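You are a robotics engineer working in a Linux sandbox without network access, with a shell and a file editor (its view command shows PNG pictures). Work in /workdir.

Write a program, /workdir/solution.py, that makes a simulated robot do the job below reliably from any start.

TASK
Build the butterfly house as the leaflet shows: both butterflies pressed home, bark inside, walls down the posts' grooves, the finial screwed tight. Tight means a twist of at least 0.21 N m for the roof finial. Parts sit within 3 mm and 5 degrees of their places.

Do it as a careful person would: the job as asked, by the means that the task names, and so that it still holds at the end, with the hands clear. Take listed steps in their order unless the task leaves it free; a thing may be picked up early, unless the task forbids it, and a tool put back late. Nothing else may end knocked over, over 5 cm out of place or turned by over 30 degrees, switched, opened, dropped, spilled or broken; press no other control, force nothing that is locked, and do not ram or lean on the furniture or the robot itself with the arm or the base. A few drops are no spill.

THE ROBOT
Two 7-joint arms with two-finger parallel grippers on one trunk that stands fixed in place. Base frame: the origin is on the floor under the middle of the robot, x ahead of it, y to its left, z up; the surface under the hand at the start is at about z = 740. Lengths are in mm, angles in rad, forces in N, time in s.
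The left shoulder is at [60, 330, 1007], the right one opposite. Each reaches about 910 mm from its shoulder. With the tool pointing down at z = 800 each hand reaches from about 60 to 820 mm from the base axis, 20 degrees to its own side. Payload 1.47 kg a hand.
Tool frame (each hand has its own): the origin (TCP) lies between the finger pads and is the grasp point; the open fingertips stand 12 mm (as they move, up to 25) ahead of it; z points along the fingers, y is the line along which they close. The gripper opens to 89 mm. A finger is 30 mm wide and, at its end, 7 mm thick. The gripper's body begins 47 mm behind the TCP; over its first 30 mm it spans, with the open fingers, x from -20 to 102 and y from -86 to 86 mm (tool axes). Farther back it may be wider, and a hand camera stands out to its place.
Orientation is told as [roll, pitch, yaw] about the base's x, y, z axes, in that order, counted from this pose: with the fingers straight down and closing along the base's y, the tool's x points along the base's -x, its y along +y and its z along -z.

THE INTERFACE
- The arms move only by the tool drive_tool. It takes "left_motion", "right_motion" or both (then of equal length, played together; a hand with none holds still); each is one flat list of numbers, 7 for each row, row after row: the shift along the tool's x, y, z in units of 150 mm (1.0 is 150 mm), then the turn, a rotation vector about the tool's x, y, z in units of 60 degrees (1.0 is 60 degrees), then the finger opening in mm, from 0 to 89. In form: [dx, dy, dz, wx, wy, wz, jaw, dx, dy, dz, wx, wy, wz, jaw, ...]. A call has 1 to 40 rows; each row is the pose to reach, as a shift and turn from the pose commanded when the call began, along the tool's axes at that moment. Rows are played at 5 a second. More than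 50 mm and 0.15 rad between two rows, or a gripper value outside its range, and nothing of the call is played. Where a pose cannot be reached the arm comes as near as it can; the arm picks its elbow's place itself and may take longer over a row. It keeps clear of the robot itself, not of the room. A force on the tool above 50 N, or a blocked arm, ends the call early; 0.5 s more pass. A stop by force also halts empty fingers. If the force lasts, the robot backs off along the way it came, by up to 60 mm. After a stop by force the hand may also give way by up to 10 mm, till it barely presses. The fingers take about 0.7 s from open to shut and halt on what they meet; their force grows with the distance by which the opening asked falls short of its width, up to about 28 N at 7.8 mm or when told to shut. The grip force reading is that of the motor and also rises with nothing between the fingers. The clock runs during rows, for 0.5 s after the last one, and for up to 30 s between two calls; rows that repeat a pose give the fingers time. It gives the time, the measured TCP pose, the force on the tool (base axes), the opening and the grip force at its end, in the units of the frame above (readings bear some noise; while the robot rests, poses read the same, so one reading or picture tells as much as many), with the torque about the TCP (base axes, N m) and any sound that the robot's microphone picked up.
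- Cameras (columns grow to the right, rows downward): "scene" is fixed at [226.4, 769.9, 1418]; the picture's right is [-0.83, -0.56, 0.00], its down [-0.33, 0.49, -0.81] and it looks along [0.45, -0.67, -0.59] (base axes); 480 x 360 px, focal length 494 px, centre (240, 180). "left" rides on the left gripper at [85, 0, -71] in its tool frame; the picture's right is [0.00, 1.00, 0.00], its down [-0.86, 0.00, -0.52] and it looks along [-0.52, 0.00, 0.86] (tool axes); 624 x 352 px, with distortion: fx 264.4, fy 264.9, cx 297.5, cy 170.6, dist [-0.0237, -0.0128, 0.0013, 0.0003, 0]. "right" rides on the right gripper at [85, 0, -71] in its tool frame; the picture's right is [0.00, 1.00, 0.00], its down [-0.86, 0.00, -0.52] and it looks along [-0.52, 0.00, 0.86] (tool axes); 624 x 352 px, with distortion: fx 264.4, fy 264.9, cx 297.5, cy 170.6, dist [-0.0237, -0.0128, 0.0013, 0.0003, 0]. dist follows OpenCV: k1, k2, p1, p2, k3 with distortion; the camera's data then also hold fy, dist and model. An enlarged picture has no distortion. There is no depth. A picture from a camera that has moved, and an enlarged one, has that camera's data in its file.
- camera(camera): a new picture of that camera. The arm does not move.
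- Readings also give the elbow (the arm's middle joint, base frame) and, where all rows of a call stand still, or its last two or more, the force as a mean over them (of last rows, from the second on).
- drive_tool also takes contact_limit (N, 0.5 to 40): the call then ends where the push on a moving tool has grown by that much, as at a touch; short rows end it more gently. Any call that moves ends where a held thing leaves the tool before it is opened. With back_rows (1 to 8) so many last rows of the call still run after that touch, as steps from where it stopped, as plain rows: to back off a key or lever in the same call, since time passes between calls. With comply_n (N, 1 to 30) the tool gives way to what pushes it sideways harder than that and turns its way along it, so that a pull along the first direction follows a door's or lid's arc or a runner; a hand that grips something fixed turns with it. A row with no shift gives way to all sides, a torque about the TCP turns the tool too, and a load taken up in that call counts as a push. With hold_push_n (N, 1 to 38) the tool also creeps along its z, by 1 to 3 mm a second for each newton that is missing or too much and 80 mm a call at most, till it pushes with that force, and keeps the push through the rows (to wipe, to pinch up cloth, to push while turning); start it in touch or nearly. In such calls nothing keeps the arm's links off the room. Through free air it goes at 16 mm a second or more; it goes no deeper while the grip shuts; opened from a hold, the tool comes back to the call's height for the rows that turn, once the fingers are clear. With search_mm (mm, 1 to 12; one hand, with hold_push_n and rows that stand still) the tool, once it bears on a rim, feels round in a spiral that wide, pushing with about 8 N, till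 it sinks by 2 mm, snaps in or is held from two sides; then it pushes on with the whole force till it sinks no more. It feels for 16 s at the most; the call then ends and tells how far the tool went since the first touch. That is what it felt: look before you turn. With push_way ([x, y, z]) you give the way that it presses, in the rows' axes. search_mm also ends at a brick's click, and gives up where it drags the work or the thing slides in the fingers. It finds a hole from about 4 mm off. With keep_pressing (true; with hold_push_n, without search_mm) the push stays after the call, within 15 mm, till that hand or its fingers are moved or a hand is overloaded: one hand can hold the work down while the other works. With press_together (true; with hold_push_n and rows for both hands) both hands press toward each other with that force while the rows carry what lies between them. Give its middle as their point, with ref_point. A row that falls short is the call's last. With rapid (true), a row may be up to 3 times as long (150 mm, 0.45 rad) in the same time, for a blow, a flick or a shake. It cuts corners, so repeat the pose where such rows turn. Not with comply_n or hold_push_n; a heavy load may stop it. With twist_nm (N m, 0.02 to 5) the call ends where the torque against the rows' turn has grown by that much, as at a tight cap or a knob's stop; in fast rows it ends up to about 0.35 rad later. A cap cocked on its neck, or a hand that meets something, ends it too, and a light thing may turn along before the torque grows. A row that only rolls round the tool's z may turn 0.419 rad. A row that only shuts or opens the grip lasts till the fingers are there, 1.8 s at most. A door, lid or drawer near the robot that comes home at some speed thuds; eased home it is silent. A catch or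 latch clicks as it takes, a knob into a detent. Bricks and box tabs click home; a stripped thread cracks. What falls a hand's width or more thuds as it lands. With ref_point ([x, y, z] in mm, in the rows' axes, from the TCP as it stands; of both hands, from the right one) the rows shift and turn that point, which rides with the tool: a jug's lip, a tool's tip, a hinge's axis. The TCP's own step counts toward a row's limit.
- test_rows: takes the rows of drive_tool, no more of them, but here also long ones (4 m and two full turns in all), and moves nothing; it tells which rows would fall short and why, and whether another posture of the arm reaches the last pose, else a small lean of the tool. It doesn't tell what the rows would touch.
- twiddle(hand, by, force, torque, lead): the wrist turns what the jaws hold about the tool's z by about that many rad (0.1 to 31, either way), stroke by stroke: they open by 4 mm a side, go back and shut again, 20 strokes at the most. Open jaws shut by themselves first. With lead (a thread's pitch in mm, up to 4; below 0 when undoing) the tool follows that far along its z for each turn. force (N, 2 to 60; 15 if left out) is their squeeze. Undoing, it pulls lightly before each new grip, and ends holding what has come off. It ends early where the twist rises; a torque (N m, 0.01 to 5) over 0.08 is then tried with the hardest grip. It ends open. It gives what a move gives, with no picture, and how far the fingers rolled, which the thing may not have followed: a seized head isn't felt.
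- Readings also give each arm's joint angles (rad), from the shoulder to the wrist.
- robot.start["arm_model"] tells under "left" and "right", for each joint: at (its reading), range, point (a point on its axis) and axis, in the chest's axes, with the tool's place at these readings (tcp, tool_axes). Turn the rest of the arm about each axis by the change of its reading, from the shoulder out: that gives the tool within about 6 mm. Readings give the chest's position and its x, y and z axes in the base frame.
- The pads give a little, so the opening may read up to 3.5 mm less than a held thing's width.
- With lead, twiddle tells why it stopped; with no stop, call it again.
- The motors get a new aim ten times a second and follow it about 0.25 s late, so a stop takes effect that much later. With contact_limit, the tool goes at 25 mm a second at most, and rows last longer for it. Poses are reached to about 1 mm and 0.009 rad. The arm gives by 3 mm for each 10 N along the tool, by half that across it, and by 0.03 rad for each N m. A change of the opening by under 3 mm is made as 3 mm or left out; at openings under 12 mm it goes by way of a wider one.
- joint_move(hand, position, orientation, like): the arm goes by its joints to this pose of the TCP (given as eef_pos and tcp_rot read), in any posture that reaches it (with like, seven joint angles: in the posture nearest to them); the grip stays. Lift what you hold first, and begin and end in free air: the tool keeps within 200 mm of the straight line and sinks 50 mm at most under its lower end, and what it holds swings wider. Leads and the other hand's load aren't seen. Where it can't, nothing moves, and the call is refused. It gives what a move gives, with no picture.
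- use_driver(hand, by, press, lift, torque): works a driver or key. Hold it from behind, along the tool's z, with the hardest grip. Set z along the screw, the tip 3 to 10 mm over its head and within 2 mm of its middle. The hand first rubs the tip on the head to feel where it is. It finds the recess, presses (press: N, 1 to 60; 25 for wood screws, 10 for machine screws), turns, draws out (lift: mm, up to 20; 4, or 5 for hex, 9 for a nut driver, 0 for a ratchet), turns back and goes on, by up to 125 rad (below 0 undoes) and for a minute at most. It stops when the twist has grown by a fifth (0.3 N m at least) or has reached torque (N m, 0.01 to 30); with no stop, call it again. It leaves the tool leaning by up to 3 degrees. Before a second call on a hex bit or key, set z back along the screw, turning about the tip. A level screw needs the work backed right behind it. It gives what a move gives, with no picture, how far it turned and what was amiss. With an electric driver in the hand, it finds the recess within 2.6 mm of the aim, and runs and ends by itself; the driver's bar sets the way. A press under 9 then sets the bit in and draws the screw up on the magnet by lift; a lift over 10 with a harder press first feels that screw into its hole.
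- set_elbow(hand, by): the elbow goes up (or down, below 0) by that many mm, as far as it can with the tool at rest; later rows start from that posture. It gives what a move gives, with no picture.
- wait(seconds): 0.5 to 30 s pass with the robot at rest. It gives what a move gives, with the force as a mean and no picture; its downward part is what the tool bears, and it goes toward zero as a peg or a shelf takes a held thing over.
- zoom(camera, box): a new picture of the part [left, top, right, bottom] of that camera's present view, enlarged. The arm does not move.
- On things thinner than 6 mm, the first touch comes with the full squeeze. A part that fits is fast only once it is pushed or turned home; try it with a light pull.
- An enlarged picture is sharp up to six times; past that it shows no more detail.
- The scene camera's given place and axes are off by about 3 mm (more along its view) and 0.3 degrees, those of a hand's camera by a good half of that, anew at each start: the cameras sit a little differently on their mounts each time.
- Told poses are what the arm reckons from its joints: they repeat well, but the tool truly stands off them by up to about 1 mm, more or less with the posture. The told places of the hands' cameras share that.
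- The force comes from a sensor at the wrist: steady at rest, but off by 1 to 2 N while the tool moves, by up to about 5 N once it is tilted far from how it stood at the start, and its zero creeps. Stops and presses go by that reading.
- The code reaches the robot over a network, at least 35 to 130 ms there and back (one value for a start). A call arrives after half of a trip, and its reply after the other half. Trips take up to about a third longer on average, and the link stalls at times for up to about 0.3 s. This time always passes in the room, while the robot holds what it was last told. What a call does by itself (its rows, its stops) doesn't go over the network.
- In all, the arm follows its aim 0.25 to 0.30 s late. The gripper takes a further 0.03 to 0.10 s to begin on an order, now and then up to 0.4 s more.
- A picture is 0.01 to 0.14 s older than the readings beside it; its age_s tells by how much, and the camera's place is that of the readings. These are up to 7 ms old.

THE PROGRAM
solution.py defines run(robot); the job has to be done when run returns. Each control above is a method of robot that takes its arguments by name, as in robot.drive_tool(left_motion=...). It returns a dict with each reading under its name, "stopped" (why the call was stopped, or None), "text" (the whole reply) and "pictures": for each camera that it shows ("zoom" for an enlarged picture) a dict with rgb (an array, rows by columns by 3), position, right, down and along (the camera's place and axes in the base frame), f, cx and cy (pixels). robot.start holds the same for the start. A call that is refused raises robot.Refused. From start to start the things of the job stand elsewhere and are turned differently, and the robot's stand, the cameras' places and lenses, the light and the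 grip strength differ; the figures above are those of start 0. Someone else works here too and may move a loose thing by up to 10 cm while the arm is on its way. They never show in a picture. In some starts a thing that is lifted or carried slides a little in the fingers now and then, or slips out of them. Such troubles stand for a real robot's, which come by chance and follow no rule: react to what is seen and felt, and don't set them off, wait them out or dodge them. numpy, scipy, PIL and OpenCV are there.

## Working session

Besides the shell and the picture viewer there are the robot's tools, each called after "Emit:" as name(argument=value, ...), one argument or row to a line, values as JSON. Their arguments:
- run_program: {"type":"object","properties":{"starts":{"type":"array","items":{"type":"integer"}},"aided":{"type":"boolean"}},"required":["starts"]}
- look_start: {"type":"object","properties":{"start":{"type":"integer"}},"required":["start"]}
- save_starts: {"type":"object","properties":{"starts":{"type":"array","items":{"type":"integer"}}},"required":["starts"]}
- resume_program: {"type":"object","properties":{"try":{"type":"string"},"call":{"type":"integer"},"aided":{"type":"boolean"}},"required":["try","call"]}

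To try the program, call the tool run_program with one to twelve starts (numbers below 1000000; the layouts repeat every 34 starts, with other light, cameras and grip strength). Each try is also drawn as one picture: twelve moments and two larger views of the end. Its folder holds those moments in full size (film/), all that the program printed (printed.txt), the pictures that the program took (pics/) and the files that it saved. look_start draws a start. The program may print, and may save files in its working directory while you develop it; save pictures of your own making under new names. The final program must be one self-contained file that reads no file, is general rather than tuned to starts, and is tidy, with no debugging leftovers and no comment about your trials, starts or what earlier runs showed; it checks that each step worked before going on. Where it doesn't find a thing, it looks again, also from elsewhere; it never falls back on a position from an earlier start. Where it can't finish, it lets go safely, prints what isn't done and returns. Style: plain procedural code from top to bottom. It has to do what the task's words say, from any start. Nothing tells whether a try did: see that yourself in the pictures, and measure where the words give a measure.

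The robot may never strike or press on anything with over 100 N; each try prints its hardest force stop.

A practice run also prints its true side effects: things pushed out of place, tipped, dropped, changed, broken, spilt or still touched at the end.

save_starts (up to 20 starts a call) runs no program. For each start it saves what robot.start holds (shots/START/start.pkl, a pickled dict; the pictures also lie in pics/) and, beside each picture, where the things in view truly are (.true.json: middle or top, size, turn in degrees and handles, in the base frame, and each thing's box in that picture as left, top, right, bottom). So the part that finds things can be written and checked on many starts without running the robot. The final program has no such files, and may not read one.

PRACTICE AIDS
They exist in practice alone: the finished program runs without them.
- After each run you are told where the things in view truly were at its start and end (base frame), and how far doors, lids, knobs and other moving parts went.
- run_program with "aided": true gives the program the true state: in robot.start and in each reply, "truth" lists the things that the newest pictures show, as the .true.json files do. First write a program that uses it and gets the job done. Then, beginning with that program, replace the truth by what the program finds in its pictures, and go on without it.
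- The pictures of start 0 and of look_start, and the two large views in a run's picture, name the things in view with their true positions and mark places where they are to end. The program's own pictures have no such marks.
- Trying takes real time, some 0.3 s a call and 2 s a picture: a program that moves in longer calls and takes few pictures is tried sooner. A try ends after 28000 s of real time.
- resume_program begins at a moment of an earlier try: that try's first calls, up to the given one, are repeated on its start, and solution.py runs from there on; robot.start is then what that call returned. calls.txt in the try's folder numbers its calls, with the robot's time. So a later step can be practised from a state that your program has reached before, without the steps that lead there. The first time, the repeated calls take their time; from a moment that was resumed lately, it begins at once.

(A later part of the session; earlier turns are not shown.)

View /workdir/tmp/a.png

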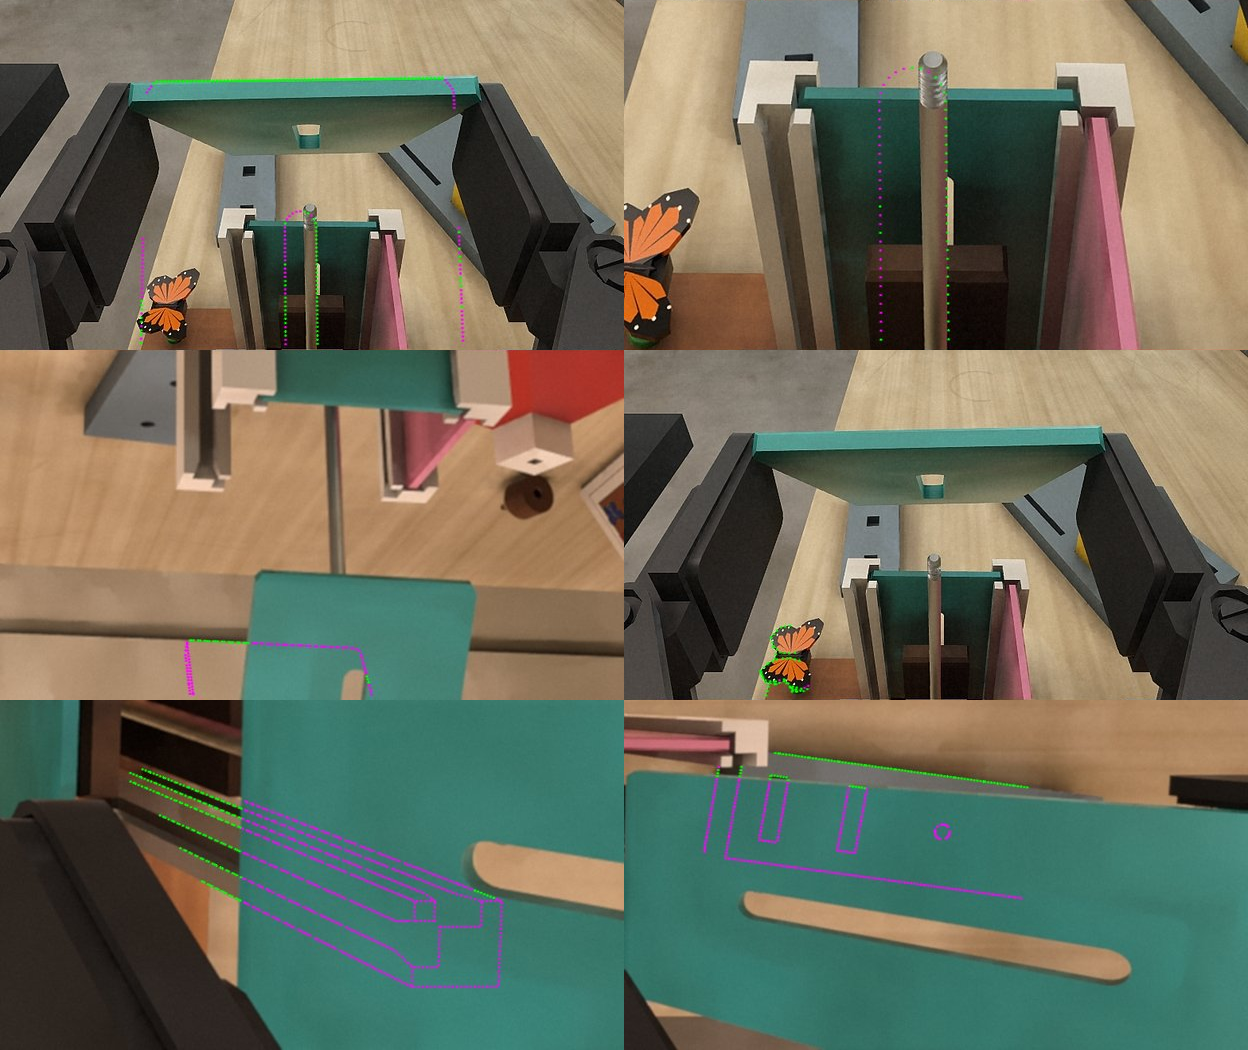

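```bash
cd /workdir && for d in runs/02[256]_start*; do awk -v d=$d '/MOVE/{on=($0 ~ /(post|bark|wall) (left|right) (45|50|60|65|70|90) / && $0 !~ /-0\. +-?0\.\]/); if(on){print d, $0; n=0}} on&&/refit_held/&&n<2{n++; print "     ", $0} on&&/TROUBLE|LEFT|put down/{print "     ", $0; on=0}' $d/log.txt; done | sed -E 's/ err \[[^]]*\]//; s/ +/ /g; s/runs\///; s/FIT refit_held//' | cut -c1-150 | head -90
```

```text
022_start12 529.4 MOVE bark left 45 40 [551. -31. 748. -1. 0. 5.]
 557.9  bark m0.83 len2049 moved 4.6 mm 2.6 deg [552.4 -27.5 795. 179.6 0.3 -2.4] vs truth [ 0. -1.2 -0.5]
 557.9  bark m0.83 len2055 moved 4.7 mm 2.9 deg [552.4 -27.4 795.1 179.6 0.3 -2.8] vs truth [ 0. -1.5 -0.5]
 573.6 LEFT True [ 0.7 0.6 -0.4] floor drop 0
022_start12 577.0 MOVE bark right 65 40 [ 553. -36. 748. -180. -0. -2.]
 608.7  bark m0.82 len2148 moved 0.7 mm 0.3 deg [553. -32.4 793.8 -0.6 -0.4 -0.1] vs truth [-0.4 -1.3 -0.7]
 608.7  bark m0.82 len2148 moved 0.7 mm 0.3 deg [553. -32.4 793.8 -0.6 -0.4 -0.1] vs truth [-0.4 -1.3 -0.7]
 620.0 LEFT True [-0.1 -0.4 0.3] floor drop 0
022_start13 517.9 MOVE bark right 65 40 [ 465. -121. 748. 3. -1. -0.]
 543.0 TROUBLE there is no free way
022_start13 719.5 MOVE bark right 45 40 [ 526. -469. 746. -45. -0. -90.]
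 771.4  bark m0.77 len1791 moved 9.0 mm 4.0 deg [553.3 46.2 794.6 0.5 -0.4 3.7] vs truth [0.9 0.1 0.9]
 771.4  bark m0.77 len1794 moved 9.1 mm 4.2 deg [553.3 46.2 794.6 0.6 -0.4 3.9] vs truth [0.9 0. 0.9]
 784.2 LEFT True [-0.4 0.3 -0.3] floor drop 0
022_start14 472.7 MOVE bark right 45 40 [ 554. -213. 746. -2. 0. -0.]
 508.9  bark m0.74 len2103 moved 2.2 mm 1.9 deg [529. -52.3 794.2 -0.6 -0.8 -1.3] vs truth [-0.9 2.2 -1.3]
 508.9  bark m0.74 len2100 moved 2.3 mm 2.1 deg [529. -52.3 794.2 -0.6 -0.8 -1.6] vs truth [-0.9 2.4 -1.3]
 521.9 LEFT True [ 0.5 -0. 0.1] floor drop 0
022_start14 525.4 MOVE bark right 45 40 [529. -50. 748. -0. -0. 6.]
 540.3  bark m0.69 len2097 moved 1.0 mm 1.5 deg [527.9 -50.8 795.5 0.8 -0.9 -0.3] vs truth [-1.1 2.6 0. ]
 540.3  bark m0.69 len2097 moved 1.1 mm 1.6 deg [527.9 -50.8 795.6 0.8 -0.9 -0.6] vs truth [-1.1 2.8 0.1]
 556.0 LEFT True [ 0.3 0.2 -0.2] floor drop 0
025_start18 482.4 MOVE bark left 45 40 [463. -81. 746. 10. 0. -0.]
 532.8  bark m0.90 len2746 moved 0.2 mm 0.4 deg [529.8 132.9 793.8 179.7 0.2 0.5] vs truth [-0.4 0.5 -0.7]
 532.8  bark m0.89 len2746 moved 0.2 mm 0.4 deg [529.8 132.9 793.8 179.7 0.2 0.5] vs truth [-0.4 0.5 -0.7]
 546.1 LEFT True [ 0.3 -0.5 1.4] floor drop 0
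025_start20 481.5 MOVE bark right 65 40 [ 511. -187. 747. 2. -1. -0.]
 529.5  bark m0.89 len2107 moved 0.4 mm 0.3 deg [550.1 75.7 794.1 0.3 0.4 0. ] vs truth [-0.4 1.7 -0.4]
 529.5  bark m0.89 len2107 moved 0.4 mm 0.3 deg [550.1 75.7 794.1 0.3 0.4 0. ] vs truth [-0.4 1.7 -0.4]
 546.4 LEFT True [ 1. -0.3 0.5] floor drop 0
025_start23 478.9 MOVE bark right 45 40 [508. -64. 748. -3. -1. 0.]
 513.1  bark m0.78 len1998 moved 0.4 mm 0.8 deg [530.3 94.9 794.3 -0.3 -0.7 0.1] vs truth [-1.5 0.8 -0.2]
 513.1  bark m0.78 len2004 moved 0.4 mm 0.8 deg [530.3 94.9 794.3 -0.3 -0.7 0. ] vs truth [-1.5 0.8 -0.2]
 526.0 LEFT True [0.5 0.3 0.5] floor drop 0
025_start26 562.4 MOVE bark left 45 40 [ 511. -167. 748. -0. 0. 3.]
 615.4  bark m0.79 len2804 moved 0.8 mm 0.6 deg [539.6 120. 795. 159.7 -0.6 0.1] vs truth [ 0.3 -0.1 -0.5]
 615.4  bark m0.80 len2805 moved 2.0 mm 0.7 deg [541.3 119.4 795. 159.7 0.2 0.1] vs truth [ 1.1 -0.4 -0.5]
 631.5 LEFT True [0.8 0.3 0.9] floor drop 0
026_start15 992.0 MOVE post left 65 20 [ 462. 102. 751. -129. 90. 134.]
 1036.6  post m0.86 len1774 moved 2.2 mm 0.9 deg [486.7 53.8 795.1 -89.2 -0.6 -0.4] vs truth [ 0.3 -0.4 0.6]
 1036.6  post m0.86 len1767 moved 2.2 mm 0.9 deg [486.7 53.8 795.1 -89.2 -0.6 -0.4] vs truth [ 0.3 -0.4 0.6]
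 1052.4 LEFT True [ 0.3 -0.5 0.1] floor drop 0
026_start28 1078.5 MOVE post right 65 20 [ 503. 8. 786. -151. 9. -102.]
 1134.5  post m0.86 len1697 moved 1.5 mm 1.1 deg [505.9 -13.2 795.2 -10.1 -0.2 -0.9] vs truth [-1.1 0.1 -1.3]
 1134.5  post m0.86 len1700 moved 1.6 mm 1.2 deg [505.9 -13.2 795.3 -10.1 -0.2 -1. ] vs truth [-1.1 0.2 -1.2]
 1147.4 LEFT True [ 0.8 0.3 -0.2] floor drop 0
026_start28 1411.9 MOVE back wall left 70 80 [ 604. 354. 744. -149. 1. 90.]
 1474.7  back wall m0.73 len1592 moved 1.5 mm 0.3 deg [745.5 -75.1 777.3 0.3 -0. -89.8] vs truth [ 0.2 0.4 -0.5]
 1474.7  back wall m0.73 len1592 moved 1.5 mm 0.3 deg [745.5 -75.1 777.3 0.3 -0. -89.8] vs truth [ 0.2 0.4 -0.5]
 1481.5 LEFT True [-0.6 -0.4 -0.7] None drop 0
026_start28 1485.2 MOVE back wall left 70 80 [744. -74. 742. -0. 0. -90.]
 1503.2  back wall m0.79 len1567 moved 1.2 mm 0.2 deg [745.9 -75. 778.7 0.4 0.2 -90.6] vs truth [ 0.4 0.5 -0. ]
 1503.2  back wall m0.79 len1567 moved 1.2 mm 0.2 deg [745.9 -75. 778.7 0.4 0.2 -90.6] vs truth [ 0.4 0.5 -0. ]
 1510.1 LEFT True [ 0.1 0.2 -0.3] None drop 0
026_start28 1513.8 MOVE back wall left 70 80 [744. -74. 743. -0. 0. -90.]
 1530.6  back wall m0.74 len1580 moved 0.8 mm 0.2 deg [744.3 -75.1 778.2 0. -0.3 -90.2] vs truth [ 0.2 0.4 -0. ]
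 1530.6  back wall m0.74 len1580 moved 0.8 mm 0.2 deg [744.3 -75.1 778.2 0. -0.3 -90.2] vs truth [ 0.2 0.4 -0. ]
 1537.6 LEFT True [-0.5 -0.3 0.2] None drop 0
026_start28 1541.3 MOVE back wall left 70 80 [745. -74. 743. 0. 0. -90.]
 1557.7  back wall m0.78 len1592 moved 0.7 mm 0.2 deg [745.9 -74.3 776.6 0.2 0.1 -89.8] vs truth [-0.3 0.2 -0.1]
 1557.7  back wall m0.78 len1592 moved 0.7 mm 0.2 deg [745.9 -74.3 776.6 0.2 0.1 -89.8] vs truth [-0.3 0.2 -0.1]
 1564.4 LEFT True [0.1 0.4 0.4] None drop 0
026_start28 1568.1 MOVE back wall left 70 80 [744. -74. 742. -0. 0. -90.]
 1584.5  back wall m0.76 len1571 moved 0.8 mm 0.3 deg [745.2 -75.1 777.3 0.3 0. -89.8] vs truth [ 0.8 0.4 -0.4]
 1584.5  back wall m0.77 len1571 moved 0.9 mm 0.3 deg [745.2 -75.1 777.3 0.3 0. -89.8] vs truth [ 0.8 0.4 -0.4]
 1591.6 LEFT True [-0.4 -0.1 0.4] None drop 0
026_start28 1595.2 MOVE back wall left 70 80 [745. -74. 742. -0. 0. -90.]
 1611.9  back wall m0.77 len1568 moved 0.8 mm 0.2 deg [745.8 -75.6 777.4 0. 0.3 -89.8] vs truth [-0.3 0.9 -0.4]
 1611.9  back wall m0.78 len1568 moved 0.8 mm 0.2 deg [745.8 -75.6 777.4 0. 0.3 -89.8] vs truth [-0.3 0.9 -0.4]
 1618.8 LEFT True [-0.7 0.1 0.5] None drop 0
026_start28 1622.4 MOVE back wall right 50 80 [745. -74. 743. -0. 0. -90.]
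 1651.8 TROUBLE the fingers did not get hold of the back wall
026_start30 1263.6 MOVE side wall right 90 80 [433. 114. 765. 122. 0. 90.]
 1329.2  side wall m0.35 len3009 moved 3.6 mm 1.0 deg [550.2 -22. 943.8 1. -0.1 -0.7] vs truth [ 0.1 -44.1 -15.7]
 1329.2  side wall m0.39 len2897 moved 3.2 mm 4.5 deg [550.2 -19.1 947.9 1.5 -0.3 4.3] vs truth [ 0. -47.7 -11.8]
 1329.2 TROUBLE the side wall has to be brought to its place anew
026_start30 1413.2 MOVE post right 90 20 [832. -31. 785. 26. 62. 113.]
 1447.3 TROUBLE the fingers did not get hold of the post
026_start30 1456.8 MOVE post right 90 20 [830. -32. 784. 23. 57. 110.]
 1482.4 TROUBLE the fingers did not get hold of the post
026_start30 1492.0 MOVE post right 90 20 [831. -34. 774. 13. 55. 101.]
 1521.0 TROUBLE the fingers did not get hold of the post
026_start30 1532.0 MOVE post right 90 20 [831. -31. 774. 11. 51. 99.]
 1558.0 TROUBLE the fingers did not get hold of the post
026_start30 1652.8 MOVE post right 90 20 [830. -30. 769. 7. 46. 96.]
 1667.2 TROUBLE no part can be brought to its seat
026_start31 777.3 MOVE bark right 70 10 [668. -91. 757. 118. -46. -89.]
 828.6 TROUBLE the bark is not where it was
026_start33 739.7 MOVE bark right 65 40 [ 518. -180. 772. -95. 1. 103.]
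 780.2  bark m0.85 len2517 moved 0.7 mm 0.7 deg [551.4 80.7 794.6 -0.1 0.8 -0.5] vs truth [1.3 0.2 0.1]
```

```bash
cd /workdir; ls; wc -l src/*
```

```text
__pycache__
allcases.sh
allsmoke.sh
base.py
brief.sh
cases.py
caseview.py
dev.py
drops.py
edit.py
kin.py
kin0.py
lay.py
make.py
mock.py
mont.py
ortho.py
p_near.py
pics
probe.py
record.py
rescue.py
runs
seg.sh
shots
show.sh
smoke.py
solution.py
src
start0
survey.py
t1.py
t10.py
t11.py
t12.py
t13.py
t14.py
t15.py
t17.py
t18.py
t19.py
t2.py
t20.py
t21.py
t22.py
t23.py
t24.py
t25.py
t26.py
t27.py
t28.py
t29.py
t3.py
t4.py
t5.py
t6.py
t7.py
t8.py
t9.py
tally.sh
tmp
truths.py
why.py
   339 src/a_shapes.py
   307 src/b_arms.py
   192 src/c_fit.py
   247 src/d_robot.py
   403 src/e_find.py
   338 src/f_plan.py
   374 src/g_hands.py
   299 src/h_build.py
  2499 total
```

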